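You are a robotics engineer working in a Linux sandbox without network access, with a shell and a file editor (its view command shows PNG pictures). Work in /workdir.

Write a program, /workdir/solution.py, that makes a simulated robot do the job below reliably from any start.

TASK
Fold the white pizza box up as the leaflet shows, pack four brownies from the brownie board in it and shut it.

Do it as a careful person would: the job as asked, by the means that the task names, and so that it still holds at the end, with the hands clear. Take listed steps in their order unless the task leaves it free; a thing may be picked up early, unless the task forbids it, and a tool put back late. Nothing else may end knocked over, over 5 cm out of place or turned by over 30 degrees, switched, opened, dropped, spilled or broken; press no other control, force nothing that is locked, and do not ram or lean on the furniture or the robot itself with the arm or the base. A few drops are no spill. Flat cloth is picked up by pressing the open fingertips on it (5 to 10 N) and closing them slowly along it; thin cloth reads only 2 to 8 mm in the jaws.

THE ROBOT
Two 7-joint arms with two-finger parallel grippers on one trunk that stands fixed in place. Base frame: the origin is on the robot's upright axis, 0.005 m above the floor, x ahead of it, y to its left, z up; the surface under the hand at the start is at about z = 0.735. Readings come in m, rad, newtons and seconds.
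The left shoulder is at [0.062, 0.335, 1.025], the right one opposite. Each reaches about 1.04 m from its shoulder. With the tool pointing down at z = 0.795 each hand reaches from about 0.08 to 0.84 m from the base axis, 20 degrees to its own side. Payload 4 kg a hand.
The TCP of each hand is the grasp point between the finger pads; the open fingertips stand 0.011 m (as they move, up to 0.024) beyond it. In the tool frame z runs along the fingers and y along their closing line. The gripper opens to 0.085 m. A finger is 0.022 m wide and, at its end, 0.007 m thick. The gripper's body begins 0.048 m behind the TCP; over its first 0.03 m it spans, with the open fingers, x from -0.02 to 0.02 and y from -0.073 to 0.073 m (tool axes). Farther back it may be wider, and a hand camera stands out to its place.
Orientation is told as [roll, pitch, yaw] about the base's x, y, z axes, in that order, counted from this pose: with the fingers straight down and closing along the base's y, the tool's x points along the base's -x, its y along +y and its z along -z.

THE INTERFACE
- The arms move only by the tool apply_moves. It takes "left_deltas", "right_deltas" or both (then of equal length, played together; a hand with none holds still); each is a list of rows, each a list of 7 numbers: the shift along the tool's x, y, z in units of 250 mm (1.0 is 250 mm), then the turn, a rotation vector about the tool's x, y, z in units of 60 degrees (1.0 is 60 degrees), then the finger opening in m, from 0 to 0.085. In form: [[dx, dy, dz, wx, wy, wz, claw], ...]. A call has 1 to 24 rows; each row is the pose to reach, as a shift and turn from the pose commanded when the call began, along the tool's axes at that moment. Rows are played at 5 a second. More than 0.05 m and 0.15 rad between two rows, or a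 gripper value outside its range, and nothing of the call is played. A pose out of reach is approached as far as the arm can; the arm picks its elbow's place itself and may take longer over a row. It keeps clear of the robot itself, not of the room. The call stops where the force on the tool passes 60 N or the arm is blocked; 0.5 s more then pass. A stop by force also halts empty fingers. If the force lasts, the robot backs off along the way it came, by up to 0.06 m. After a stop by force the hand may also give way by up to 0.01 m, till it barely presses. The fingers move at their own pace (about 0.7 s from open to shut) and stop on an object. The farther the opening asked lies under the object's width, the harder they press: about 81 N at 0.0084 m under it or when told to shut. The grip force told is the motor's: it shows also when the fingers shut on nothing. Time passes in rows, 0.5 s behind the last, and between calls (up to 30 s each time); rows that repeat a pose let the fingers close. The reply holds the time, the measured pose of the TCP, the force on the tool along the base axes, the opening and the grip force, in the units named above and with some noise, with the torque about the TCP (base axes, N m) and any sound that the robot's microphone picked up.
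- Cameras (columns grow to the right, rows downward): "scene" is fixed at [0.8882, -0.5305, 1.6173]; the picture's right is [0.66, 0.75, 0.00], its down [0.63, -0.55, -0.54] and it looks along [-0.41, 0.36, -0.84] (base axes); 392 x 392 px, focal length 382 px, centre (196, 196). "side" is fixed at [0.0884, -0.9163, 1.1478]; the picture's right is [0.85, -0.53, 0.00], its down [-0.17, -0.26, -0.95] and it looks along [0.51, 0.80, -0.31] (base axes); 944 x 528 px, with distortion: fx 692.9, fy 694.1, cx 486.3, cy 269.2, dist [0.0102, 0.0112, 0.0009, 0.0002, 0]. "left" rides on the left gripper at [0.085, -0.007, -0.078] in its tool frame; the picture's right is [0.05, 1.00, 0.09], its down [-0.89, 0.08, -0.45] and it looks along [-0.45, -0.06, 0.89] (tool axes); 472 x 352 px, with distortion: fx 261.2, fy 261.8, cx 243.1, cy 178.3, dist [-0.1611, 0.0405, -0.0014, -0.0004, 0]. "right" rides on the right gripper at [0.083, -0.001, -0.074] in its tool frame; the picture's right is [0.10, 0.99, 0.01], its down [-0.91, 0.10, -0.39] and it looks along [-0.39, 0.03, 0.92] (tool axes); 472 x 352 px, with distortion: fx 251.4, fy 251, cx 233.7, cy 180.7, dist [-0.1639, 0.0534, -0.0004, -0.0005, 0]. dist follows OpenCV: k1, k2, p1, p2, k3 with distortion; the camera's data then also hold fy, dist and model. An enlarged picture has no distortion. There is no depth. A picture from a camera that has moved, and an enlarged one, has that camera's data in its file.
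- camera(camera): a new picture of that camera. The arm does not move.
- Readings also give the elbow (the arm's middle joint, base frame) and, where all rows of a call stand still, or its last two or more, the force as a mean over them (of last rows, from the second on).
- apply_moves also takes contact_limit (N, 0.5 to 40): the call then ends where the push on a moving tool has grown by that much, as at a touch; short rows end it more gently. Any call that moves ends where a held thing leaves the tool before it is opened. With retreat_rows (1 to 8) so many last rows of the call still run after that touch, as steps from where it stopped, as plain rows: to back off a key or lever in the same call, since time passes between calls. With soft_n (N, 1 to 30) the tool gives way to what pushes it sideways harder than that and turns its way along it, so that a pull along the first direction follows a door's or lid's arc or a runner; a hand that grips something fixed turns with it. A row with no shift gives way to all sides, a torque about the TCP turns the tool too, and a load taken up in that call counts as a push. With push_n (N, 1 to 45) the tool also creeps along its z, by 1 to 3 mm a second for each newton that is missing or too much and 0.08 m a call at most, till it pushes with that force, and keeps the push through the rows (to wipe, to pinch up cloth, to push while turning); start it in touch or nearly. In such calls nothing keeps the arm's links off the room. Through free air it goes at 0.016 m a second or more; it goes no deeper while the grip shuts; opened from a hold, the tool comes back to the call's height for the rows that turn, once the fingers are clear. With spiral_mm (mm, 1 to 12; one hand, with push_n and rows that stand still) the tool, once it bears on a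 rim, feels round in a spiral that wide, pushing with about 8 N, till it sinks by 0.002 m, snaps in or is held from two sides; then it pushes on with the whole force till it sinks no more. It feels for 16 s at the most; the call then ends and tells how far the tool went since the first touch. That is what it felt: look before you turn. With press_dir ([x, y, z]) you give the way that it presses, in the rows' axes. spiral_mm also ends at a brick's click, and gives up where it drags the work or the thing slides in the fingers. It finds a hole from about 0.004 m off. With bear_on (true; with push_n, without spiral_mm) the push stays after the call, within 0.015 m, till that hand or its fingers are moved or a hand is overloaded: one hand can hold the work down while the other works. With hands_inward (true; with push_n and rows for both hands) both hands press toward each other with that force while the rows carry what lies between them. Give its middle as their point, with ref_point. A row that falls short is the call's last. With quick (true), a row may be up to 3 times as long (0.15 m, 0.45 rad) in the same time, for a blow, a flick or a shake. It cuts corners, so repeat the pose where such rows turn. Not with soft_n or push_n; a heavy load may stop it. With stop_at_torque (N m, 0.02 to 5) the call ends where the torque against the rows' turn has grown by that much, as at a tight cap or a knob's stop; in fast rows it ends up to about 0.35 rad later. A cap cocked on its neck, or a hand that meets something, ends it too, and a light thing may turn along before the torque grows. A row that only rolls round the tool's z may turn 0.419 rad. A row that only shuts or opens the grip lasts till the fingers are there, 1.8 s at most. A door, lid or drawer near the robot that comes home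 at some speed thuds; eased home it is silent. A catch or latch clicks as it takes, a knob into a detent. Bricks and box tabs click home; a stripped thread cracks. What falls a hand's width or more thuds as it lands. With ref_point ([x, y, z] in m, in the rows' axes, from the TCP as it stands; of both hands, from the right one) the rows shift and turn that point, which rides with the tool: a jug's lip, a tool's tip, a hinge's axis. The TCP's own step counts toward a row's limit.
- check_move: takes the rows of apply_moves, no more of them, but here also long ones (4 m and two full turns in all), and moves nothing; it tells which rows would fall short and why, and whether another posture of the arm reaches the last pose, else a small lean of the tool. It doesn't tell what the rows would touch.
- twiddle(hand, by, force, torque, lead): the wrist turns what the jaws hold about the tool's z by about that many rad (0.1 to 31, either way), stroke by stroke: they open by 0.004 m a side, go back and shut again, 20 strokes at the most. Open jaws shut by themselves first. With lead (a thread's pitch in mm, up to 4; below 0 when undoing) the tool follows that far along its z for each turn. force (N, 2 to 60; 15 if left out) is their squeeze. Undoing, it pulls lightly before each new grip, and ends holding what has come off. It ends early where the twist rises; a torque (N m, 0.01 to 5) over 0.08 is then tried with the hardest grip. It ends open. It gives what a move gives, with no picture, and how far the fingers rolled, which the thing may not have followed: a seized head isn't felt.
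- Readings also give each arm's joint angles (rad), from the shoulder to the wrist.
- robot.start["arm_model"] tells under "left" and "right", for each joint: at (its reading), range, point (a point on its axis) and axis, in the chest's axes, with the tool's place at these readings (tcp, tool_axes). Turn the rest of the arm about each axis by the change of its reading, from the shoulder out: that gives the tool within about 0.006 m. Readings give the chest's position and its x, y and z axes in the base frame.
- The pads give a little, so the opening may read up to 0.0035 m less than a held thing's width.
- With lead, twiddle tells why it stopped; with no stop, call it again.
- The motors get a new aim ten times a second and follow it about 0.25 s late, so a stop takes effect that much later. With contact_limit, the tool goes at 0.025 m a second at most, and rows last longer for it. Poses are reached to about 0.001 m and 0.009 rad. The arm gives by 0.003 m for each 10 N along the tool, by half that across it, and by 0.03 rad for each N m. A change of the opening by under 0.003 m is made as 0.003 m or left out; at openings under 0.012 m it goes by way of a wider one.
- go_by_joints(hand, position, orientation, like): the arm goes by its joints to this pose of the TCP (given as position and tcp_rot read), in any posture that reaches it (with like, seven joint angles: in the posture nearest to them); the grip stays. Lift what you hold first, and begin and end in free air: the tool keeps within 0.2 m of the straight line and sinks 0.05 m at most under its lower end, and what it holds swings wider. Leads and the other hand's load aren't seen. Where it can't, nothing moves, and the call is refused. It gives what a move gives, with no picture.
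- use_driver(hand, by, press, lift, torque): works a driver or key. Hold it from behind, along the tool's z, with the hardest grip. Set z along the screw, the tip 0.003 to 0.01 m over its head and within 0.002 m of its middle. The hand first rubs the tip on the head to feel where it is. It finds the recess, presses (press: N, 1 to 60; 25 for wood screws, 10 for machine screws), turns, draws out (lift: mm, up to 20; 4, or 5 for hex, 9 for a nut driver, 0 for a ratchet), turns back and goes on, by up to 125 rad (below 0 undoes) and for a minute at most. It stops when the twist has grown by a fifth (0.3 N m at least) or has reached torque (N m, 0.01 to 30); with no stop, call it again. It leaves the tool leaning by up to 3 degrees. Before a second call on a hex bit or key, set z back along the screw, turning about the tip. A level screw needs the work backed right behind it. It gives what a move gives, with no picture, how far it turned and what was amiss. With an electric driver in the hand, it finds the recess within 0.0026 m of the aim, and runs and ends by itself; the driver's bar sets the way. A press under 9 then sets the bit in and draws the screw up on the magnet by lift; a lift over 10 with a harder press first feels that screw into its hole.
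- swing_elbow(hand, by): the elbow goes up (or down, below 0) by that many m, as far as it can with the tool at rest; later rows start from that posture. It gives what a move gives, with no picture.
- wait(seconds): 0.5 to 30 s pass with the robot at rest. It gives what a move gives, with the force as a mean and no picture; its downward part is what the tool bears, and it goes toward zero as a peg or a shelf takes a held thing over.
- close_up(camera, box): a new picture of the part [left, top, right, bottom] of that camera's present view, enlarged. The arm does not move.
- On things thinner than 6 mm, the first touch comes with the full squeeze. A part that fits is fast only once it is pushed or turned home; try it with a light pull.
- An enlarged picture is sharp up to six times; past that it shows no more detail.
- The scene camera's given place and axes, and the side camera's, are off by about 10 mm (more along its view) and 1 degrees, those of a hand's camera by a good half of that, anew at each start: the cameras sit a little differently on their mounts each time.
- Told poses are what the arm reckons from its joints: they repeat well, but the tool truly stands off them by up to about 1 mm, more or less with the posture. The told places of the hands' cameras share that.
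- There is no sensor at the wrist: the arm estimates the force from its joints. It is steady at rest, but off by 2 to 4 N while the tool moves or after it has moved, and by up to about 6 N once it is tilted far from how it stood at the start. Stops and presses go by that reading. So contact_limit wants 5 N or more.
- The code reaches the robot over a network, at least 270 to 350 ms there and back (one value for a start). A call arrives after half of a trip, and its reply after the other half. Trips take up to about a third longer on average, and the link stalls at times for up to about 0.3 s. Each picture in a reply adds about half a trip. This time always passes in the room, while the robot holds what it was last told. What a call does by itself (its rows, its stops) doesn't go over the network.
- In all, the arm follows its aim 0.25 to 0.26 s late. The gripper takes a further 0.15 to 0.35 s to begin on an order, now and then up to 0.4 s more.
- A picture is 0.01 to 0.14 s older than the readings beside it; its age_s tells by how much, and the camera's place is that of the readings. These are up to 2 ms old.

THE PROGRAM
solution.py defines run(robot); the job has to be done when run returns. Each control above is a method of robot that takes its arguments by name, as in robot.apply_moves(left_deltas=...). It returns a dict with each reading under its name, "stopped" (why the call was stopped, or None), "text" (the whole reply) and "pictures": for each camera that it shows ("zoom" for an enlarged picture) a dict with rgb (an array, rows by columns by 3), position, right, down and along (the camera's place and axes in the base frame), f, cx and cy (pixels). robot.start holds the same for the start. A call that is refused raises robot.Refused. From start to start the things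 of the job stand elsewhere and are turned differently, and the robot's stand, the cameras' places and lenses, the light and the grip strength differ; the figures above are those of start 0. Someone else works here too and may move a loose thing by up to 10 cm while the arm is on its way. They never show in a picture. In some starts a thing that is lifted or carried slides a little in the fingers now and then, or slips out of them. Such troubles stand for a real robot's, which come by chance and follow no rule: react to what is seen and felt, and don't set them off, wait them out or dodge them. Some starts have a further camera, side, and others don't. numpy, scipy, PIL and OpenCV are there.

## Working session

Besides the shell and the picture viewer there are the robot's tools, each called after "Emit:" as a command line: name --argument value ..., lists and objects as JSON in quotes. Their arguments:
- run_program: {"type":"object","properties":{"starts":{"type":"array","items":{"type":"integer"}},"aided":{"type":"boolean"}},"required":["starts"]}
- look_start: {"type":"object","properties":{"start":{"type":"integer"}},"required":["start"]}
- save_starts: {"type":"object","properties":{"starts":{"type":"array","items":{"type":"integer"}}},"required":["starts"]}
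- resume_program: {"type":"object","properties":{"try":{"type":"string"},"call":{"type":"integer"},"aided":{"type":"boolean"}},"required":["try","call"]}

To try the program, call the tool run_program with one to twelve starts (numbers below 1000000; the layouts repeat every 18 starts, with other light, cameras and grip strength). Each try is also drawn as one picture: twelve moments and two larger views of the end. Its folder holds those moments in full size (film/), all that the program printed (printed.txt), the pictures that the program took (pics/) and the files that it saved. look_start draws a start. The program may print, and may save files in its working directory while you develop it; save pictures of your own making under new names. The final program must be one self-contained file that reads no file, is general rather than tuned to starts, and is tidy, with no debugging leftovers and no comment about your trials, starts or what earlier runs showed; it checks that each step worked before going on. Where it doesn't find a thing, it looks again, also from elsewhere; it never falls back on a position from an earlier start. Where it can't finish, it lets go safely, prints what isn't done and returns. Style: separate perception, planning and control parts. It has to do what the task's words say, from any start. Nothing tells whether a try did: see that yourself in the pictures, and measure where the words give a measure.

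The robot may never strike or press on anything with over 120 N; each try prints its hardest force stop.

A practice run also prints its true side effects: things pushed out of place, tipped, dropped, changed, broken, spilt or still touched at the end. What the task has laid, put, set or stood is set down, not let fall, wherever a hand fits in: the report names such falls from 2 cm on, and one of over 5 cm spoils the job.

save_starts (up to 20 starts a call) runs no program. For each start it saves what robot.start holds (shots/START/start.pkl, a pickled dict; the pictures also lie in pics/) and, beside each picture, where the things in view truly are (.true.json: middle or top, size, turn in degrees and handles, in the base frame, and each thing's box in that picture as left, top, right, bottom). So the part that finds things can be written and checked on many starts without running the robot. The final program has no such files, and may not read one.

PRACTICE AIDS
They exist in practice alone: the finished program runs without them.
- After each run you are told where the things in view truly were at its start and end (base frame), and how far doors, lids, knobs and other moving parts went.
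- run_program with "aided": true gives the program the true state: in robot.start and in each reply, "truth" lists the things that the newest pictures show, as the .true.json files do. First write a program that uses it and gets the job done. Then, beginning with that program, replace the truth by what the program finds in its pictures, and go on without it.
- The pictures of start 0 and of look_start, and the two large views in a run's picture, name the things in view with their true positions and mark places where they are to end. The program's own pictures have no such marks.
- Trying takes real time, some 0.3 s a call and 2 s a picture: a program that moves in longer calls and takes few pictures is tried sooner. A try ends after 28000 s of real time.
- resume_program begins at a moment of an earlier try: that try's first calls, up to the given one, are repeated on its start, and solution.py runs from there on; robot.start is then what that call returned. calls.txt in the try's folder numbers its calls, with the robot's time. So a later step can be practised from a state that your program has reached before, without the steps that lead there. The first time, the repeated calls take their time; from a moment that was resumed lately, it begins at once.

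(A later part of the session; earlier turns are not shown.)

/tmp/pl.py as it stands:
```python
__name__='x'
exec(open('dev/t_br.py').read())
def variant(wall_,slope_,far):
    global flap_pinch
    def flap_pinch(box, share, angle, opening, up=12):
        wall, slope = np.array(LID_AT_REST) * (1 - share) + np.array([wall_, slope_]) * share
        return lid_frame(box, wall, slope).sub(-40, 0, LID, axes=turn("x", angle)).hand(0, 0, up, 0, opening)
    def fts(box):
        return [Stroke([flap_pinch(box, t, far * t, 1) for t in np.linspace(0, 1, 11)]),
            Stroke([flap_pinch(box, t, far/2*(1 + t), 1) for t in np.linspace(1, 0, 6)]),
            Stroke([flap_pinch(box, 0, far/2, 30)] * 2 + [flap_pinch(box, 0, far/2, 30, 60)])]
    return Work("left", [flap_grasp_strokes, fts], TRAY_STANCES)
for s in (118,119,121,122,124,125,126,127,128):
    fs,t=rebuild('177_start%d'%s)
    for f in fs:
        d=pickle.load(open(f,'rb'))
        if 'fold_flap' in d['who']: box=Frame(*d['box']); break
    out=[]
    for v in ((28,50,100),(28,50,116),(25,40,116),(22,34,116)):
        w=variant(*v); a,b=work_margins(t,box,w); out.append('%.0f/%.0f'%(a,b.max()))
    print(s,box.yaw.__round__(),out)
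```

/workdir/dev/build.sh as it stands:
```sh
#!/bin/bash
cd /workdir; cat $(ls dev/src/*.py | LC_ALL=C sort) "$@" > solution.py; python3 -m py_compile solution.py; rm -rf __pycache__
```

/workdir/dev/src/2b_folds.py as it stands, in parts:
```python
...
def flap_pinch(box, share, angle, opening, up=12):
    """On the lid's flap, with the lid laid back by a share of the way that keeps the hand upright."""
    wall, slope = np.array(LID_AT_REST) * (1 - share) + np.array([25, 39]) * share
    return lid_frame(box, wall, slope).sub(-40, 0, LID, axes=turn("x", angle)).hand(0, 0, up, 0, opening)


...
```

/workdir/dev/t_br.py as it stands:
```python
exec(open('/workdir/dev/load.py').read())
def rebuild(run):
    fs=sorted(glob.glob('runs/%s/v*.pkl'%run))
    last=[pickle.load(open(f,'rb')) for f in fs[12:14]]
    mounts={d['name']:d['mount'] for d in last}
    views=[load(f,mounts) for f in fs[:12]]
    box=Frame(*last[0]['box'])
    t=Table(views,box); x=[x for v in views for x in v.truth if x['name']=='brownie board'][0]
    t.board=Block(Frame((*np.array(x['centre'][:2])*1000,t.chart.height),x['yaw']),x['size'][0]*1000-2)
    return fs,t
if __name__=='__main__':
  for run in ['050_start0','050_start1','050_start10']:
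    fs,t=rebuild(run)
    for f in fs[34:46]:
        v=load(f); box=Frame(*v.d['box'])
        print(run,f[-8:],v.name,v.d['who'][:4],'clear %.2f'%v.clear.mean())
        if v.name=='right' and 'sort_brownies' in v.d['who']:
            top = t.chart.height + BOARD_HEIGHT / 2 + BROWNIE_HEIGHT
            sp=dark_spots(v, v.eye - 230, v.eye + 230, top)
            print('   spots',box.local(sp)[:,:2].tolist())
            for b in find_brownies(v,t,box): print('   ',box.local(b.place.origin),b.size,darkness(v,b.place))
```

Emit:
resume_program --try "183_start150" --call 410 --aided true

```text
start 150: the program ran to its end; ended at 947 s after 32 calls; force stops 0; side effects: none; picture: runs/186_start150/film.png
truly, at the start (base frame, m): white pizza box middle [0.448, 0.12, 0.751], turned -92.0 degrees; brownie middle [0.544, -0.19, 0.774], turned 114.0 degrees; white pizza box inside top [0.449, 0.12, 0.752], turned -92.0 degrees; brownie middle [0.49, -0.095, 0.774], turned -130.0 degrees; brownie middle [0.573, -0.098, 0.774], turned 163.0 degrees; brownie middle [0.454, -0.197, 0.774], turned -45.0 degrees; brownie board middle [0.516, -0.144, 0.755], turned 165.0 degrees; white pizza box front wall middle [0.349, 0.123, 0.751], turned to -0.0 degrees (shut 90.0, open 0.0); white pizza box left side middle [0.451, 0.228, 0.751], turned to 0.0 degrees (shut 90.0, open 0.0); white pizza box back wall middle [0.546, 0.117, 0.751], turned to -0.0 degrees (shut 90.0, open 0.0); white pizza box right side middle [0.445, 0.012, 0.751], turned to 0.0 degrees (shut 90.0, open 0.0); white pizza box wall top middle [0.325, 0.124, 0.751], turned to -0.0 degrees (shut 90.0, open 0.0); white pizza box left front ear middle [0.351, 0.231, 0.751],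 turned to -0.0 degrees (shut 90.0, open 0.0); white pizza box inner wall middle [0.3, 0.124, 0.751], turned to -0.0 degrees (shut 90.0, open 0.0); white pizza box left back ear middle [0.548, 0.225, 0.751], turned to 0.0 degrees (shut 90.0, open 0.0); white pizza box right front ear middle [0.344, 0.015, 0.751], turned to -0.0 degrees (shut 90.0, open 0.0)
truly, at the end (base frame, m): white pizza box middle [0.47, 0.215, 0.751], turned -21.0 degrees; brownie middle [0.451, 0.259, 0.766], turned -111.0 degrees; white pizza box inside top [0.471, 0.217, 0.752], turned -21.0 degrees; brownie middle [0.515, 0.234, 0.766], turned 159.0 degrees; brownie middle [0.429, 0.205, 0.766], turned -21.0 degrees; brownie middle [0.493, 0.178, 0.766], turned 69.0 degrees; white pizza box back wall middle [0.499, 0.288, 0.773], turned to 87.2 degrees (shut 90.0, open 0.0); white pizza box left back ear middle [0.439, 0.306, 0.772], turned to 89.4 degrees (shut 90.0, open 0.0); white pizza box lid middle [0.473, 0.222, 0.791], turned to 95.4 degrees (shut 90.0, open 0.0); white pizza box right back ear middle [0.555, 0.261, 0.772], turned to 89.4 degrees (shut 90.0, open 0.0); white pizza box wall top middle [0.444, 0.147, 0.794], turned to 90.8 degrees (shut 90.0, open 0.0); white pizza box left lid wing middle [0.396, 0.25, 0.774], turned to 89.0 degrees (shut 90.0, open 0.0); white pizza box right lid wing middle [0.549, 0.19, 0.774], turned to 89.9 degrees (shut 90.0, open 0.0); white pizza box left side middle [0.39, 0.247, 0.773], turned to 89.6 degrees (shut 90.0, open 0.0); white pizza box front wall middle [0.443, 0.144, 0.773], turned to 89.3 degrees (shut 90.0, open 0.0); white pizza box right side middle [0.551, 0.184, 0.773], turned to 89.6 degrees (shut 90.0, open 0.0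)
truly, parts that move: white pizza box front wall turns from 90 (shut) to 0 (open) degrees: -0 at the start, -0 to 89.3 on the way, 89.3 at the end; white pizza box left side turns from 90 (shut) to 0 (open) degrees: 0 at the start, 0 to 89.6 on the way, 89.6 at the end; white pizza box back wall turns from 90 (shut) to 0 (open) degrees: -0 at the start, -0 to 87.3 on the way, 87.2 at the end; white pizza box right side turns from 90 (shut) to 0 (open) degrees: 0 at the start, 0 to 89.6 on the way, 89.6 at the end; white pizza box wall top turns from 90 (shut) to 0 (open) degrees: -0 at the start, -0 to 90.8 on the way, 90.8 at the end; white pizza box left front ear turns from 90 (shut) to 0 (open) degrees: -0 at the start, -0 to 89.5 on the way, 89.5 at the end; white pizza box inner wall turns from 90 (shut) to 0 (open) degrees: -0 at the start, -0 to 88.3 on the way, 88.2 at the end; white pizza box left back ear turns from 90 (shut) to 0 (open) degrees: 0 at the start, 0 to 91.9 on the way, 89.4 at the end
BW? L44 LF49 LLW90 RLW91 w85.0 F(0,1,1) e(0.0 0.0 0.5 0.0)
BW7 L37 LF110 LLW90 RLW91 w3.2 F(-3,1,3) e(-0.4 4.1 0.5 0.0)
BW28 L44 LF55 LLW90 RLW91 w30.0 F(-1,0,1) e(-0.7 1.9 0.5 -1.0)
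0 left BW28 L44 LF55 LLW90 RLW91 w0.0 F(0,0,2) e(0.0 0.0 0.5 0.0)
1 right BW? L44 LF55 LLW90 RLW91 w0.0 F(0,0,2) e(0.0 0.0 0.5 0.0)
2 left BW75 L61 LF? LLW90 RLW91 w0.0 F(-1,0,4) e(1.1 -2.8 0.5 0.0)
3 left BW85 L70 LF55 LLW90 RLW91 w0.0 F(0,2,1) e(1.1 -2.8 0.5 0.0)
4 left BW84 L72 LF55 LLW89 RLW? w66.0 F(1,0,4) e(1.1 -2.8 0.5 0.0)
   BW84 L72 LF55 LLW89 RLW? w66.0 F(1,0,4) e(1.1 -2.8 0.5 0.0)
   BW84 L72 LF55 LLW89 RLW90 w66.0 F(1,0,4) e(1.1 -2.8 0.5 0.0)
   BW84 L72 LF55 LLW89 RLW90 w66.0 F(1,0,4) e(1.1 -2.8 0.5 0.0)
   BW84 L72 LF55 LLW89 RLW90 w66.0 F(1,0,4) e(1.1 -2.8 0.5 0.0)
   BW84 L73 LF61 LLW89 RLW? w65.6 F(1,0,2) e(1.1 -2.8 0.5 0.0)
   BW84 L73 LF71 LLW89 RLW? w66.0 F(1,1,3) e(0.7 -1.9 0.5 0.0)
   BW84 L73 LF84 LLW89 RLW? w66.4 F(0,2,3) e(0.7 -1.9 0.5 0.0)
   BW84 L73 LF94 LLW89 RLW? w66.4 F(1,3,2) e(1.3 -0.6 0.5 0.0)
   BW84 L73 LF106 LLW89 RLW? w67.2 F(1,5,2) e(1.9 0.7 0.5 0.0)
7 right BW86 L82 LF106 LLW89 RLW? w67.2 F(1,5,2) e(1.5 1.7 0.5 0.0)
8 left BW86 L83 LF106 LLW89 RLW? w69.2 F(-3,6,11) e(1.9 0.7 0.5 0.0)
9 right BW86 L88 LF90 LLW89 RLW? w65.2 F(-1,2,5) e(1.4 -3.7 0.5 0.0)
10 right BW87 L95 LF84 LLW89 RLW? w64.8 F(-1,2,3) e(1.4 -3.7 0.5 0.0)
11 left BW87 L95 LF84 LLW89 RLW? w64.8 F(-1,-2,3) e(1.4 -3.7 0.5 0.0)
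12 right BW87 L95 LF? LLW89 RLW90 w64.8 F(-1,-2,3) e(1.4 -3.7 0.5 0.0)
```

```bash
cd /workdir; sed -i 's/np.array(\[25, 39\]) \* share/np.array([17, 40]) * share/' dev/src/2b_folds.py; sed -i 's/((28,50,100),(28,50,116),(25,40,116),(22,34,116))/((28,50,100),(17,40,116))/' /tmp/pl.py; python3 /tmp/pl.py; dev/build.sh; awk 'length>120' solution.py; grep -n "17, 40" solution.py; tail -3 solution.py
```

```text
118 0 ['91/35', '89/34']
119 -2 ['95/39', '94/40']
121 -30 ['102/75', '102/67']
122 -20 ['107/75', '107/67']
124 -30 ['78/75', '78/67']
125 -30 ['99/75', '99/67']
126 1 ['89/32', '88/32']
127 -20 ['109/75', '109/67']
128 -31 ['102/54', '102/54']
1085:    wall, slope = np.array(LID_AT_REST) * (1 - share) + np.array([17, 40]) * share
        print("Stopped: %s. Not done: %s." % (failure, ", ".join(name for name, _ in steps)))
        with contextlib.suppress(Failure, robot.Refused):
            job.let_go()
```

Emit:
run_program --starts '[155,156,157,158,159,160,161,162,163,164,165,166]'

```text
start 155: the program ran to its end; ended at 923 s after 417 calls; force stops 0; side effects: none; picture: runs/187_start155/film.png
truly, at the start (base frame, m): white pizza box middle [0.527, 0.032, 0.742], turned 26.0 degrees; brownie middle [0.477, -0.361, 0.766], turned -20.0 degrees; white pizza box inside top [0.526, 0.033, 0.743], turned 26.0 degrees; brownie middle [0.578, -0.209, 0.766], turned -111.0 degrees; brownie middle [0.563, -0.355, 0.766], turned -153.0 degrees; brownie middle [0.473, -0.244, 0.766], turned 117.0 degrees; white pizza box back wall middle [0.484, 0.12, 0.742], turned to -0.0 degrees (shut 90.0, open 0.0); white pizza box left back ear middle [0.387, 0.073, 0.742], turned to 0.0 degrees (shut 90.0, open 0.0); white pizza box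 left side middle [0.429, -0.015, 0.742], turned to 0.0 degrees (shut 90.0, open 0.0); white pizza box lid middle [0.444, 0.204, 0.742], turned to 0.0 degrees (shut 90.0, open 0.0); white pizza box left lid wing middle [0.354, 0.164, 0.742], turned to 0.0 degrees (shut 90.0, open 0.0); brownie board middle [0.518, -0.29, 0.746], turned -174.0 degrees; white pizza box right back ear middle [0.582, 0.166, 0.742], turned to 0.0 degrees (shut 90.0, open 0.0); white pizza box right side middle [0.624, 0.079, 0.742], turned to 0.0 degrees (shut 90.0, open 0.0); white pizza box front wall middle [0.569, -0.057, 0.742], turned to -0.0 degrees (shut 90.0, open 0.0); white pizza box left front ear middle [0.473, -0.105, 0.742], turned to -0.0 degrees (shut 90.0, open 0.0)
truly, at the end (base frame, m): white pizza box middle [0.501, 0.106, 0.742], turned 0.0 degrees; brownie middle [0.465, 0.144, 0.757], turned -90.0 degrees; white pizza box inside top [0.501, 0.108, 0.743], turned 0.0 degrees; brownie middle [0.535, 0.145, 0.757], turned 90.0 degrees; brownie middle [0.466, 0.083, 0.757], turned 0.0 degrees; brownie middle [0.535, 0.085, 0.757], turned -180.0 degrees; brownie board middle [0.518, -0.29, 0.746], turned -174.0 degrees; white pizza box back wall middle [0.5, 0.184, 0.764], turned to 87.3 degrees (shut 90.0, open 0.0); white pizza box left back ear middle [0.438, 0.18, 0.763], turned to 89.5 degrees (shut 90.0, open 0.0); white pizza box right back ear middle [0.563, 0.18, 0.763], turned to 89.5 degrees (shut 90.0, open 0.0); white pizza box wall top middle [0.501, 0.033, 0.785], turned to 89.0 degrees (shut 90.0, open 0.0); white pizza box lid middle [0.501, 0.114, 0.782], turned to 95.4 degrees (shut 90.0, open 0.0); white pizza box front wall middle [0.501, 0.03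, 0.764], turned to 89.3 degrees (shut 90.0, open 0.0); white pizza box left front ear middle [0.442, 0.033, 0.764], turned to 89.5 degrees (shut 90.0, open 0.0); white pizza box inner wall middle [0.501, 0.037, 0.764], turned to 90.0 degrees (shut 90.0, open 0.0); white pizza box lid flap middle [0.501, 0.041, 0.761], turned to 84.2 degrees (shut 90.0, open 0.0)
truly, parts that move: white pizza box back wall turns from 90 (shut) to 0 (open) degrees: -0 at the start, -0.1 to 87.6 on the way, 87.3 at the end; white pizza box left back ear turns from 90 (shut) to 0 (open) degrees: 0 at the start, -2.7 to 172 on the way, 89.5 at the end; white pizza box left side turns from 90 (shut) to 0 (open) degrees: 0 at the start, 0 to 135.7 on the way, 89.6 at the end; white pizza box lid turns from 90 (shut) to 0 (open) degrees: 0 at the start, 0 to 95.4 on the way, 95.4 at the end; white pizza box left lid wing turns from 90 (shut) to 0 (open) degrees: 0 at the start, 0 to 172 on the way, 89.8 at the end; white pizza box right back ear turns from 90 (shut) to 0 (open) degrees: 0 at the start, -4.2 to 172 on the way, 89.5 at the end; white pizza box right side turns from 90 (shut) to 0 (open) degrees: 0 at the start, 0 to 136.4 on the way, 89.6 at the end; white pizza box front wall turns from 90 (shut) to 0 (open) degrees: -0 at the start, -0 to 92.3 on the way, 89.3 at the end
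The box is folded, packed and shut.

start 156: the program ran to its end; ended at 998 s after 457 calls; force stops 0; side effects: none; picture: runs/187_start156/film.png
truly, at the start (base frame, m): white pizza box middle [0.452, 0.145, 0.75], turned -70.0 degrees; brownie middle [0.512, -0.245, 0.773], turned -44.0 degrees; white pizza box inside top [0.453, 0.146, 0.752], turned -70.0 degrees; brownie middle [0.548, -0.108, 0.773], turned -62.0 degrees; brownie middle [0.475, -0.09, 0.773], turned 179.0 degrees; brownie middle [0.422, -0.172, 0.773], turned -33.0 degrees; brownie board middle [0.499, -0.161, 0.755], turned 73.0 degrees; white pizza box left back ear middle [0.507, 0.28, 0.75], turned to 0.0 degrees (shut 90.0, open 0.0); white pizza box back wall middle [0.544, 0.179, 0.75], turned to -0.0 degrees (shut 90.0, open 0.0); white pizza box left side middle [0.415, 0.247, 0.75], turned to 0.0 degrees (shut 90.0, open 0.0); white pizza box left lid wing middle [0.601, 0.304, 0.75], turned to 0.0 degrees (shut 90.0, open 0.0); white pizza box lid middle [0.632, 0.21, 0.75], turned to 0.0 degrees (shut 90.0, open 0.0); white pizza box left front ear middle [0.321, 0.213, 0.75], turned to -0.0 degrees (shut 90.0, open 0.0); white pizza box right back ear middle [0.58, 0.077, 0.75], turned to 0.0 degrees (shut 90.0, open 0.0); white pizza box front wall middle [0.359, 0.112, 0.75], turned to -0.0 degrees (shut 90.0, open 0.0); white pizza box right side middle [0.488, 0.044, 0.75], turned to 0.0 degrees (shut 90.0, open 0.0)
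truly, at the end (base frame, m): white pizza box middle [0.447, 0.183, 0.75], turned -32.0 degrees; brownie middle [0.436, 0.232, 0.765], turned -122.0 degrees; white pizza box inside top [0.447, 0.185, 0.752], turned -32.0 degrees; brownie middle [0.495, 0.195, 0.765], turned -32.0 degrees; brownie middle [0.405, 0.182, 0.765], turned -122.0 degrees; brownie middle [0.463, 0.143, 0.765], turned -33.0 degrees; white pizza box left back ear middle [0.433, 0.279, 0.772], turned to 89.4 degrees (shut 90.0, open 0.0); brownie board middle [0.499, -0.161, 0.755], turned 73.0 degrees; white pizza box back wall middle [0.488, 0.249, 0.772], turned to 87.3 degrees (shut 90.0, open 0.0); white pizza box lid middle [0.45, 0.189, 0.79], turned to 95.4 degrees (shut 90.0, open 0.0); white pizza box left lid wing middle [0.38, 0.231, 0.774], turned to 90.8 degrees (shut 90.0, open 0.0); white pizza box right back ear middle [0.538, 0.212, 0.772], turned to 89.4 degrees (shut 90.0, open 0.0); white pizza box left side middle [0.373, 0.23, 0.772], turned to 89.6 degrees (shut 90.0, open 0.0); white pizza box right lid wing middle [0.518, 0.144, 0.774], turned to 91.2 degrees (shut 90.0, open 0.0); white pizza box right side middle [0.52, 0.137, 0.772], turned to 89.6 degrees (shut 90.0, open 0.0); white pizza box wall top middle [0.407, 0.121, 0.794], turned to 89.1 degrees (shut 90.0, open 0.0)
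truly, parts that move: white pizza box left back ear turns from 90 (shut) to 0 (open) degrees: 0 at the start, -9.6 to 172 on the way, 89.4 at the end; white pizza box back wall turns from 90 (shut) to 0 (open) degrees: -0 at the start, -0.4 to 87.5 on the way, 87.3 at the end; white pizza box left side turns from 90 (shut) to 0 (open) degrees: 0 at the start, 0 to 138.9 on the way, 89.6 at the end; white pizza box left lid wing turns from 90 (shut) to 0 (open) degrees: 0 at the start, 0 to 172 on the way, 90.8 at the end; white pizza box lid turns from 90 (shut) to 0 (open) degrees: 0 at the start, 0 to 95.4 on the way, 95.4 at the end; white pizza box left front ear turns from 90 (shut) to 0 (open) degrees: -0 at the start, -9.6 to 142.6 on the way, 89.5 at the end; white pizza box right back ear turns from 90 (shut) to 0 (open) degrees: 0 at the start, -12 to 172 on the way, 89.4 at the end; white pizza box front wall turns from 90 (shut) to 0 (open) degrees: -0 at the start, -0 to 91.5 on the way, 89.3 at the end
Trying again: the brownie isn't where it was.
The box is folded, packed and shut.

start 157: the program ran to its end; ended at 899 s after 419 calls; force stops 0; side effects: none; picture: runs/187_start157/film.png
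truly, at the start (base frame, m): white pizza box middle [0.486, 0.247, 0.748], turned 47.0 degrees; brownie middle [0.544, -0.138, 0.772], turned -22.0 degrees; white pizza box inside top [0.484, 0.249, 0.75], turned 47.0 degrees; brownie middle [0.463, -0.122, 0.772], turned 82.0 degrees; brownie middle [0.471, -0.252, 0.772], turned -83.0 degrees; brownie middle [0.578, -0.21, 0.772], turned -54.0 degrees; white pizza box front wall middle [0.558, 0.181, 0.748], turned to -0.0 degrees (shut 90.0, open 0.0); white pizza box wall top middle [0.576, 0.164, 0.748], turned to -0.0 degrees (shut 90.0, open 0.0); white pizza box left front ear middle [0.486, 0.1, 0.748], turned to -0.0 degrees (shut 90.0, open 0.0); white pizza box inner wall middle [0.594, 0.147, 0.748], turned to 0.0 degrees (shut 90.0, open 0.0); white pizza box left side middle [0.412, 0.168, 0.748], turned to 0.0 degrees (shut 90.0, open 0.0); white pizza box right front ear middle [0.633, 0.258, 0.748], turned to -0.0 degrees (shut 90.0, open 0.0); brownie board middle [0.516, -0.183, 0.753], turned 3.0 degrees; white pizza box right side middle [0.559, 0.327, 0.748], turned to 0.0 degrees (shut 90.0, open 0.0); white pizza box back wall middle [0.414, 0.314, 0.748], turned to -0.0 degrees (shut 90.0, open 0.0); white pizza box left back ear middle [0.341, 0.235, 0.748], turned to 0.0 degrees (shut 90.0, open 0.0)
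truly, at the end (base frame, m): white pizza box middle [0.447, 0.169, 0.748], turned -30.0 degrees; brownie middle [0.434, 0.219, 0.763], turned 60.0 degrees; white pizza box inside top [0.448, 0.171, 0.75], turned -30.0 degrees; brownie middle [0.494, 0.183, 0.763], turned -30.0 degrees; brownie middle [0.403, 0.167, 0.763], turned -30.0 degrees; brownie middle [0.463, 0.131, 0.763], turned -120.0 degrees; brownie board middle [0.516, -0.183, 0.753], turned 3.0 degrees; white pizza box left back ear middle [0.43, 0.264, 0.77], turned to 89.4 degrees (shut 90.0, open 0.0); white pizza box back wall middle [0.486, 0.237, 0.77], turned to 87.2 degrees (shut 90.0, open 0.0); white pizza box lid middle [0.45, 0.176, 0.788], turned to 95.2 degrees (shut 90.0, open 0.0); white pizza box right back ear middle [0.538, 0.202, 0.77], turned to 89.4 degrees (shut 90.0, open 0.0); white pizza box left lid wing middle [0.378, 0.215, 0.772], turned to 90.4 degrees (shut 90.0, open 0.0); white pizza box left side middle [0.372, 0.213, 0.77], turned to 89.6 degrees (shut 90.0, open 0.0); white pizza box right lid wing middle [0.52, 0.133, 0.772], turned to 91.4 degrees (shut 90.0, open 0.0); white pizza box right side middle [0.522, 0.126, 0.77], turned to 89.6 degrees (shut 90.0, open 0.0); white pizza box wall top middle [0.41, 0.106, 0.791], turned to 89.7 degrees (shut 90.0, open 0.0)
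truly, parts that move: white pizza box front wall turns from 90 (shut) to 0 (open) degrees: -0 at the start, -0 to 92.5 on the way, 89.3 at the end; white pizza box wall top turns from 90 (shut) to 0 (open) degrees: -0 at the start, -0 to 98 on the way, 89.7 at the end; white pizza box left front ear turns from 90 (shut) to 0 (open) degrees: -0 at the start, -2.1 to 139.2 on the way, 89.5 at the end; white pizza box inner wall turns from 90 (shut) to 0 (open) degrees: 0 at the start, 0 to 108.7 on the way, 89.3 at the end; white pizza box left side turns from 90 (shut) to 0 (open) degrees: 0 at the start, 0 to 135.3 on the way, 89.6 at the end; white pizza box right front ear turns from 90 (shut) to 0 (open) degrees: -0 at the start, -4.8 to 141 on the way, 89.5 at the end; white pizza box right side turns from 90 (shut) to 0 (open) degrees: 0 at the start, 0 to 136.7 on the way, 89.6 at the end; white pizza box back wall turns from 90 (shut) to 0 (open) degrees: -0 at the start, -0.1 to 87.9 on the way, 87.2 at the end
The box is folded, packed and shut.

start 158: the program ran to its end; ended at 933 s after 450 calls; force stops 0; side effects: none; picture: runs/187_start158/film.png
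truly, at the start (base frame, m): white pizza box middle [0.524, 0.273, 0.749], turned -51.0 degrees; brownie middle [0.468, -0.218, 0.772], turned -157.0 degrees; white pizza box inside top [0.525, 0.274, 0.75], turned -51.0 degrees; brownie middle [0.396, -0.164, 0.772], turned -39.0 degrees; brownie middle [0.526, -0.166, 0.772], turned 129.0 degrees; brownie middle [0.459, -0.117, 0.772], turned -142.0 degrees; brownie board middle [0.474, -0.17, 0.753], turned 139.0 degrees; white pizza box front wall middle [0.447, 0.211, 0.749], turned to -0.0 degrees (shut 90.0, open 0.0); white pizza box wall top middle [0.428, 0.195, 0.749], turned to -0.0 degrees (shut 90.0, open 0.0); white pizza box left side middle [0.456, 0.357, 0.749], turned to 0.0 degrees (shut 90.0, open 0.0); white pizza box inner wall middle [0.409, 0.18, 0.749], turned to 0.0 degrees (shut 90.0, open 0.0); white pizza box left front ear middle [0.378, 0.293, 0.749], turned to -0.0 degrees (shut 90.0, open 0.0); white pizza box right side middle [0.592, 0.189, 0.749], turned to 0.0 degrees (shut 90.0, open 0.0); white pizza box right front ear middle [0.514, 0.126, 0.749], turned to -0.0 degrees (shut 90.0, open 0.0); white pizza box back wall middle [0.6, 0.334, 0.749], turned to -0.0 degrees (shut 90.0, open 0.0); box leaflet middle [0.751, -0.288, 0.88], turned -101.0 degrees
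truly, at the end (base frame, m): white pizza box middle [0.473, 0.21, 0.749], turned -21.0 degrees; brownie middle [0.454, 0.258, 0.764], turned -111.0 degrees; white pizza box inside top [0.474, 0.211, 0.75], turned -21.0 degrees; brownie middle [0.519, 0.231, 0.764], turned -21.0 degrees; brownie middle [0.433, 0.202, 0.764], turned 159.0 degrees; brownie middle [0.499, 0.177, 0.764], turned 158.0 degrees; white pizza box left back ear middle [0.442, 0.301, 0.77], turned to 89.4 degrees (shut 90.0, open 0.0); white pizza box back wall middle [0.502, 0.282, 0.77], turned to 87.3 degrees (shut 90.0, open 0.0); brownie board middle [0.474, -0.17, 0.753], turned 139.0 degrees; white pizza box lid middle [0.476, 0.216, 0.788], turned to 95.4 degrees (shut 90.0, open 0.0); white pizza box right back ear middle [0.558, 0.255, 0.77], turned to 89.3 degrees (shut 90.0, open 0.0); white pizza box left lid wing middle [0.399, 0.244, 0.772], turned to 91.1 degrees (shut 90.0, open 0.0); white pizza box left side middle [0.392, 0.242, 0.77], turned to 89.6 degrees (shut 90.0, open 0.0); box leaflet middle [0.751, -0.288, 0.88], turned -101.0 degrees; white pizza box right lid wing middle [0.551, 0.185, 0.772], turned to 91.9 degrees (shut 90.0, open 0.0); white pizza box right side middle [0.554, 0.178, 0.77], turned to 89.6 degrees (shut 90.0, open 0.0)
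truly, parts that move: white pizza box front wall turns from 90 (shut) to 0 (open) degrees: -0 at the start, -0 to 91.4 on the way, 89.3 at the end; white pizza box wall top turns from 90 (shut) to 0 (open) degrees: -0 at the start, -0 to 98.6 on the way, 89.4 at the end; white pizza box left side turns from 90 (shut) to 0 (open) degrees: 0 at the start, 0 to 136.9 on the way, 89.6 at the end; white pizza box inner wall turns from 90 (shut) to 0 (open) degrees: 0 at the start, 0 to 110 on the way, 89.6 at the end; white pizza box left front ear turns from 90 (shut) to 0 (open) degrees: -0 at the start, -5.3 to 140.7 on the way, 89.5 at the end; white pizza box right side turns from 90 (shut) to 0 (open) degrees: 0 at the start, 0 to 138.5 on the way, 89.6 at the end; white pizza box right front ear turns from 90 (shut) to 0 (open) degrees: -0 at the start, -8.7 to 145.1 on the way, 89.5 at the end; white pizza box back wall turns from 90 (shut) to 0 (open) degrees: -0 at the start, -0.2 to 87.3 on the way, 87.3 at the end
Trying again: the brownie isn't where it was.
The box is folded, packed and shut.

start 159: the program ran to its end; ended at 1004 s after 451 calls; force stops 0; side effects: none; picture: runs/187_start159/film.png
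truly, at the start (base frame, m): white pizza box middle [0.482, 0.128, 0.741], turned 10.0 degrees; brownie middle [0.586, -0.201, 0.765], turned 129.0 degrees; white pizza box inside top [0.482, 0.129, 0.742], turned 10.0 degrees; brownie middle [0.454, -0.223, 0.765], turned -31.0 degrees; brownie middle [0.483, -0.138, 0.765], turned -109.0 degrees; brownie middle [0.545, -0.27, 0.765], turned -23.0 degrees; white pizza box right side middle [0.589, 0.146, 0.741], turned to 0.0 degrees (shut 90.0, open 0.0); white pizza box back wall middle [0.466, 0.224, 0.741], turned to -0.0 degrees (shut 90.0, open 0.0); white pizza box right back ear middle [0.572, 0.242, 0.741], turned to 0.0 degrees (shut 90.0, open 0.0); white pizza box front wall middle [0.498, 0.031, 0.741], turned to -0.0 degrees (shut 90.0, open 0.0); white pizza box right front ear middle [0.605, 0.047, 0.741], turned to -0.0 degrees (shut 90.0, open 0.0); white pizza box wall top middle [0.502, 0.006, 0.741], turned to -0.0 degrees (shut 90.0, open 0.0); white pizza box left side middle [0.375, 0.11, 0.741], turned to 0.0 degrees (shut 90.0, open 0.0); white pizza box left back ear middle [0.359, 0.206, 0.741], turned to 0.0 degrees (shut 90.0, open 0.0); white pizza box inner wall middle [0.507, -0.018, 0.741], turned to 0.0 degrees (shut 90.0, open 0.0); white pizza box lid middle [0.45, 0.316, 0.741], turned to 0.0 degrees (shut 90.0, open 0.0)
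truly, at the end (base frame, m): white pizza box middle [0.45, 0.165, 0.741], turned -31.0 degrees; brownie middle [0.438, 0.216, 0.756], turned -121.0 degrees; white pizza box inside top [0.45, 0.167, 0.742], turned -31.0 degrees; brownie middle [0.498, 0.179, 0.756], turned -31.0 degrees; brownie middle [0.408, 0.166, 0.756], turned 149.0 degrees; brownie middle [0.467, 0.128, 0.756], turned -31.0 degrees; brownie board middle [0.515, -0.214, 0.745], turned -113.0 degrees; white pizza box left back ear middle [0.435, 0.26, 0.762], turned to 89.4 degrees (shut 90.0, open 0.0); white pizza box back wall middle [0.49, 0.232, 0.763], turned to 87.2 degrees (shut 90.0, open 0.0); white pizza box lid middle [0.453, 0.171, 0.781], turned to 94.9 degrees (shut 90.0, open 0.0); white pizza box left lid wing middle [0.382, 0.212, 0.765], turned to 90.5 degrees (shut 90.0, open 0.0); white pizza box right back ear middle [0.541, 0.196, 0.762], turned to 89.4 degrees (shut 90.0, open 0.0); white pizza box left side middle [0.376, 0.21, 0.763], turned to 89.6 degrees (shut 90.0, open 0.0); white pizza box right lid wing middle [0.522, 0.127, 0.765], turned to 89.5 degrees (shut 90.0, open 0.0); white pizza box right side middle [0.524, 0.12, 0.763], turned to 89.6 degrees (shut 90.0, open 0.0); white pizza box wall top middle [0.411, 0.102, 0.784], turned to 89.5 degrees (shut 90.0, open 0.0)
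truly, parts that move: white pizza box right side turns from 90 (shut) to 0 (open) degrees: 0 at the start, 0 to 138.9 on the way, 89.6 at the end; white pizza box back wall turns from 90 (shut) to 0 (open) degrees: -0 at the start, -0.5 to 88.4 on the way, 87.2 at the end; white pizza box right back ear turns from 90 (shut) to 0 (open) degrees: 0 at the start, -9.4 to 171.8 on the way, 89.4 at the end; white pizza box front wall turns from 90 (shut) to 0 (open) degrees: -0 at the start, -0 to 92.4 on the way, 89.3 at the end; white pizza box right front ear turns from 90 (shut) to 0 (open) degrees: -0 at the start, -9.5 to 140.7 on the way, 89.5 at the end; white pizza box wall top turns from 90 (shut) to 0 (open) degrees: -0 at the start, -0 to 98.9 on the way, 89.5 at the end; white pizza box left side turns from 90 (shut) to 0 (open) degrees: 0 at the start, 0 to 138.7 on the way, 89.6 at the end; white pizza box left back ear turns from 90 (shut) to 0 (open) degrees: 0 at the start, -9 to 172 on the way, 89.4 at the end
Trying again: a wing of the lid isn't square to it.
The box is folded, packed and shut.

start 160: the program ran to its end; ended at 948 s after 436 calls; force stops 0; side effects: none; picture: runs/187_start160/film.png
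truly, at the start (base frame, m): white pizza box middle [0.431, 0.138, 0.748], turned -51.0 degrees; brownie middle [0.508, -0.102, 0.771], turned 119.0 degrees; white pizza box inside top [0.432, 0.139, 0.75], turned -51.0 degrees; brownie middle [0.397, -0.096, 0.771], turned 73.0 degrees; brownie middle [0.375, -0.206, 0.771], turned -39.0 degrees; brownie middle [0.501, -0.191, 0.771], turned 40.0 degrees; white pizza box back wall middle [0.507, 0.199, 0.748], turned to -0.0 degrees (shut 90.0, open 0.0); white pizza box lid middle [0.58, 0.258, 0.748], turned to 0.0 degrees (shut 90.0, open 0.0); white pizza box left back ear middle [0.439, 0.283, 0.748], turned to 0.0 degrees (shut 90.0, open 0.0); brownie board middle [0.441, -0.168, 0.752], turned -89.0 degrees; white pizza box right back ear middle [0.574, 0.115, 0.748], turned to 0.0 degrees (shut 90.0, open 0.0); white pizza box left lid wing middle [0.52, 0.336, 0.748], turned to 0.0 degrees (shut 90.0, open 0.0); box leaflet middle [0.746, -0.369, 0.879], turned -88.0 degrees; white pizza box left side middle [0.363, 0.222, 0.748], turned to 0.0 degrees (shut 90.0, open 0.0); white pizza box right lid wing middle [0.644, 0.183, 0.748], turned to 0.0 degrees (shut 90.0, open 0.0); white pizza box right side middle [0.498, 0.054, 0.748], turned to 0.0 degrees (shut 90.0, open 0.0)
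truly, at the end (base frame, m): white pizza box middle [0.45, 0.192, 0.748], turned -30.0 degrees; brownie middle [0.436, 0.24, 0.763], turned 60.0 degrees; white pizza box inside top [0.451, 0.193, 0.75], turned -30.0 degrees; brownie middle [0.499, 0.207, 0.763], turned -30.0 degrees; brownie middle [0.407, 0.188, 0.763], turned 150.0 degrees; brownie middle [0.468, 0.153, 0.763], turned 60.0 degrees; white pizza box left back ear middle [0.433, 0.287, 0.77], turned to 89.4 degrees (shut 90.0, open 0.0); brownie board middle [0.441, -0.168, 0.752], turned -89.0 degrees; white pizza box back wall middle [0.489, 0.259, 0.77], turned to 87.3 degrees (shut 90.0, open 0.0); white pizza box lid middle [0.454, 0.198, 0.788], turned to 95.4 degrees (shut 90.0, open 0.0); white pizza box right back ear middle [0.541, 0.224, 0.77], turned to 89.4 degrees (shut 90.0, open 0.0); white pizza box left lid wing middle [0.382, 0.237, 0.771], turned to 91.6 degrees (shut 90.0, open 0.0); white pizza box left side middle [0.375, 0.235, 0.77], turned to 90.0 degrees (shut 90.0, open 0.0); box leaflet middle [0.746, -0.369, 0.879], turned -88.0 degrees; white pizza box right lid wing middle [0.523, 0.155, 0.771], turned to 92.2 degrees (shut 90.0, open 0.0); white pizza box right side middle [0.525, 0.148, 0.77], turned to 90.1 degrees (shut 90.0, open 0.0)
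truly, parts that move: white pizza box back wall turns from 90 (shut) to 0 (open) degrees: -0 at the start, -0.1 to 87.3 on the way, 87.3 at the end; white pizza box lid turns from 90 (shut) to 0 (open) degrees: 0 at the start, 0 to 95.4 on the way, 95.4 at the end; white pizza box left back ear turns from 90 (shut) to 0 (open) degrees: 0 at the start, -11.2 to 171.9 on the way, 89.4 at the end; white pizza box right back ear turns from 90 (shut) to 0 (open) degrees: 0 at the start, -12.4 to 172 on the way, 89.4 at the end; white pizza box left lid wing turns from 90 (shut) to 0 (open) degrees: 0 at the start, 0 to 172 on the way, 91.6 at the end; white pizza box left side turns from 90 (shut) to 0 (open) degrees: 0 at the start, 0 to 139.7 on the way, 90 at the end; white pizza box right lid wing turns from 90 (shut) to 0 (open) degrees: 0 at the start, 0 to 172 on the way, 92.2 at the end; white pizza box right side turns from 90 (shut) to 0 (open) degrees: 0 at the start, 0 to 140.3 on the way, 90.1 at the end
The box is folded, packed and shut.

start 161: the program ran to its end; ended at 985 s after 482 calls; force stops 0; side effects: none; picture: runs/187_start161/film.png
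truly, at the start (base frame, m): white pizza box middle [0.454, 0.155, 0.74], turned -111.0 degrees; brownie middle [0.522, -0.261, 0.765], turned -175.0 degrees; white pizza box inside top [0.455, 0.154, 0.742], turned -111.0 degrees; brownie middle [0.463, -0.186, 0.765], turned -7.0 degrees; brownie middle [0.489, -0.113, 0.765], turned 64.0 degrees; brownie middle [0.583, -0.196, 0.765], turned 113.0 degrees; brownie board middle [0.517, -0.193, 0.745], turned 57.0 degrees; white pizza box right side middle [0.415, 0.054, 0.74], turned to 0.0 degrees (shut 90.0, open 0.0); white pizza box back wall middle [0.545, 0.12, 0.74], turned to -0.0 degrees (shut 90.0, open 0.0); white pizza box right back ear middle [0.506, 0.019, 0.74], turned to 0.0 degrees (shut 90.0, open 0.0); white pizza box front wall middle [0.362, 0.19, 0.74], turned to -0.0 degrees (shut 90.0, open 0.0); white pizza box right front ear middle [0.321, 0.09, 0.74], turned to -0.0 degrees (shut 90.0, open 0.0); white pizza box wall top middle [0.339, 0.199, 0.74], turned to -0.0 degrees (shut 90.0, open 0.0); white pizza box left side middle [0.492, 0.256, 0.74], turned to 0.0 degrees (shut 90.0, open 0.0); white pizza box inner wall middle [0.316, 0.208, 0.74], turned to 0.0 degrees (shut 90.0, open 0.0); white pizza box left back ear middle [0.583, 0.221, 0.74], turned to 0.0 degrees (shut 90.0, open 0.0)
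truly, at the end (base frame, m): white pizza box middle [0.462, 0.205, 0.74], turned -29.0 degrees; brownie middle [0.45, 0.256, 0.755], turned 61.0 degrees; white pizza box inside top [0.463, 0.207, 0.742], turned -29.0 degrees; brownie middle [0.512, 0.222, 0.755], turned -29.0 degrees; brownie middle [0.421, 0.204, 0.755], turned 151.0 degrees; brownie middle [0.482, 0.17, 0.755], turned 151.0 degrees; white pizza box left back ear middle [0.443, 0.3, 0.762], turned to 89.5 degrees (shut 90.0, open 0.0); brownie board middle [0.517, -0.193, 0.745], turned 57.0 degrees; white pizza box back wall middle [0.5, 0.273, 0.762], turned to 87.2 degrees (shut 90.0, open 0.0); white pizza box lid middle [0.466, 0.211, 0.78], turned to 95.0 degrees (shut 90.0, open 0.0); white pizza box left lid wing middle [0.392, 0.25, 0.764], turned to 88.6 degrees (shut 90.0, open 0.0); white pizza box right back ear middle [0.552, 0.239, 0.762], turned to 89.3 degrees (shut 90.0, open 0.0); white pizza box left side middle [0.386, 0.247, 0.762], turned to 89.6 degrees (shut 90.0, open 0.0); white pizza box right lid wing middle [0.536, 0.169, 0.764], turned to 88.6 degrees (shut 90.0, open 0.0); white pizza box wall top middle [0.426, 0.141, 0.783], turned to 86.6 degrees (shut 90.0, open 0.0); white pizza box right side middle [0.538, 0.163, 0.762], turned to 89.9 degrees (shut 90.0, open 0.0)
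truly, parts that move: white pizza box right side turns from 90 (shut) to 0 (open) degrees: 0 at the start, 0 to 142 on the way, 89.9 at the end; white pizza box back wall turns from 90 (shut) to 0 (open) degrees: -0 at the start, -0.2 to 90.3 on the way, 87.2 at the end; white pizza box right back ear turns from 90 (shut) to 0 (open) degrees: 0 at the start, -16.8 to 171.8 on the way, 89.3 at the end; white pizza box front wall turns from 90 (shut) to 0 (open) degrees: -0 at the start, -0 to 91.5 on the way, 89.3 at the end; white pizza box right front ear turns from 90 (shut) to 0 (open) degrees: -0 at the start, -16.8 to 143.8 on the way, 89.5 at the end; white pizza box wall top turns from 90 (shut) to 0 (open) degrees: -0 at the start, -0 to 90.4 on the way, 86.6 at the end; white pizza box left side turns from 90 (shut) to 0 (open) degrees: 0 at the start, 0 to 142.2 on the way, 89.6 at the end; white pizza box inner wall turns from 90 (shut) to 0 (open) degrees: 0 at the start, 0 to 115.9 on the way, 92.5 at the end
Trying again: the brownie slips in the fingers.
Trying again: the brownie slips in the fingers.
The box is folded, packed and shut.

start 162: the program ran to its end; ended at 900 s after 416 calls; force stops 0; side effects: none; picture: runs/187_start162/film.png
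truly, at the start (base frame, m): white pizza box middle [0.529, 0.042, 0.737], turned 9.0 degrees; brownie middle [0.517, -0.35, 0.76], turned 29.0 degrees; white pizza box inside top [0.529, 0.044, 0.738], turned 9.0 degrees; brownie middle [0.427, -0.301, 0.76], turned -126.0 degrees; brownie middle [0.353, -0.324, 0.76], turned -2.0 degrees; brownie middle [0.408, -0.396, 0.76], turned 85.0 degrees; white pizza box left side middle [0.422, 0.025, 0.737], turned to 0.0 degrees (shut 90.0, open 0.0); white pizza box left front ear middle [0.439, -0.074, 0.737], turned to -0.0 degrees (shut 90.0, open 0.0); white pizza box left back ear middle [0.407, 0.121, 0.737], turned to 0.0 degrees (shut 90.0, open 0.0); brownie board middle [0.426, -0.348, 0.741], turned -57.0 degrees; white pizza box front wall middle [0.545, -0.055, 0.737], turned to -0.0 degrees (shut 90.0, open 0.0); white pizza box wall top middle [0.549, -0.079, 0.737], turned to -0.0 degrees (shut 90.0, open 0.0); white pizza box inner wall middle [0.553, -0.103, 0.737], turned to 0.0 degrees (shut 90.0, open 0.0); white pizza box back wall middle [0.514, 0.139, 0.737], turned to -0.0 degrees (shut 90.0, open 0.0); box leaflet middle [0.809, -0.36, 0.868], turned -91.0 degrees; white pizza box left lid wing middle [0.401, 0.218, 0.737], turned to 0.0 degrees (shut 90.0, open 0.0)
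truly, at the end (base frame, m): white pizza box middle [0.507, 0.099, 0.737], turned 1.0 degrees; brownie middle [0.472, 0.135, 0.751], turned 0.0 degrees; white pizza box inside top [0.507, 0.101, 0.738], turned 1.0 degrees; brownie middle [0.543, 0.135, 0.751], turned -89.0 degrees; brownie middle [0.474, 0.075, 0.751], turned 1.0 degrees; brownie middle [0.543, 0.076, 0.751], turned 90.0 degrees; brownie board middle [0.426, -0.348, 0.741], turned -57.0 degrees; white pizza box back wall middle [0.506, 0.176, 0.759], turned to 87.3 degrees (shut 90.0, open 0.0); white pizza box left back ear middle [0.444, 0.172, 0.758], turned to 89.4 degrees (shut 90.0, open 0.0); white pizza box right back ear middle [0.568, 0.173, 0.758], turned to 89.3 degrees (shut 90.0, open 0.0); white pizza box wall top middle [0.507, 0.025, 0.78], turned to 90.7 degrees (shut 90.0, open 0.0); white pizza box front wall middle [0.507, 0.022, 0.759], turned to 89.3 degrees (shut 90.0, open 0.0); white pizza box left front ear middle [0.448, 0.025, 0.759], turned to 89.5 degrees (shut 90.0, open 0.0); white pizza box inner wall middle [0.507, 0.029, 0.759], turned to 88.4 degrees (shut 90.0, open 0.0); white pizza box lid middle [0.507, 0.106, 0.777], turned to 95.4 degrees (shut 90.0, open 0.0); white pizza box lid flap middle [0.507, 0.034, 0.756], turned to 84.2 degrees (shut 90.0, open 0.0)
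truly, parts that move: white pizza box left side turns from 90 (shut) to 0 (open) degrees: 0 at the start, 0 to 138.2 on the way, 89.6 at the end; white pizza box left front ear turns from 90 (shut) to 0 (open) degrees: -0 at the start, -8 to 144.6 on the way, 89.5 at the end; white pizza box left back ear turns from 90 (shut) to 0 (open) degrees: 0 at the start, -8 to 171.9 on the way, 89.4 at the end; white pizza box front wall turns from 90 (shut) to 0 (open) degrees: -0 at the start, -0 to 91.5 on the way, 89.3 at the end; white pizza box wall top turns from 90 (shut) to 0 (open) degrees: -0 at the start, -0 to 98.5 on the way, 90.7 at the end; white pizza box inner wall turns from 90 (shut) to 0 (open) degrees: 0 at the start, 0 to 109.4 on the way, 88.4 at the end; white pizza box back wall turns from 90 (shut) to 0 (open) degrees: -0 at the start, -0.1 to 87.6 on the way, 87.3 at the end; white pizza box left lid wing turns from 90 (shut) to 0 (open) degrees: 0 at the start, 0 to 172 on the way, 91.8 at the end
The box is folded, packed and shut.

start 163: the program ran to its end; ended at 942 s after 433 calls; force stops 0; side effects: none; picture: runs/187_start163/film.png
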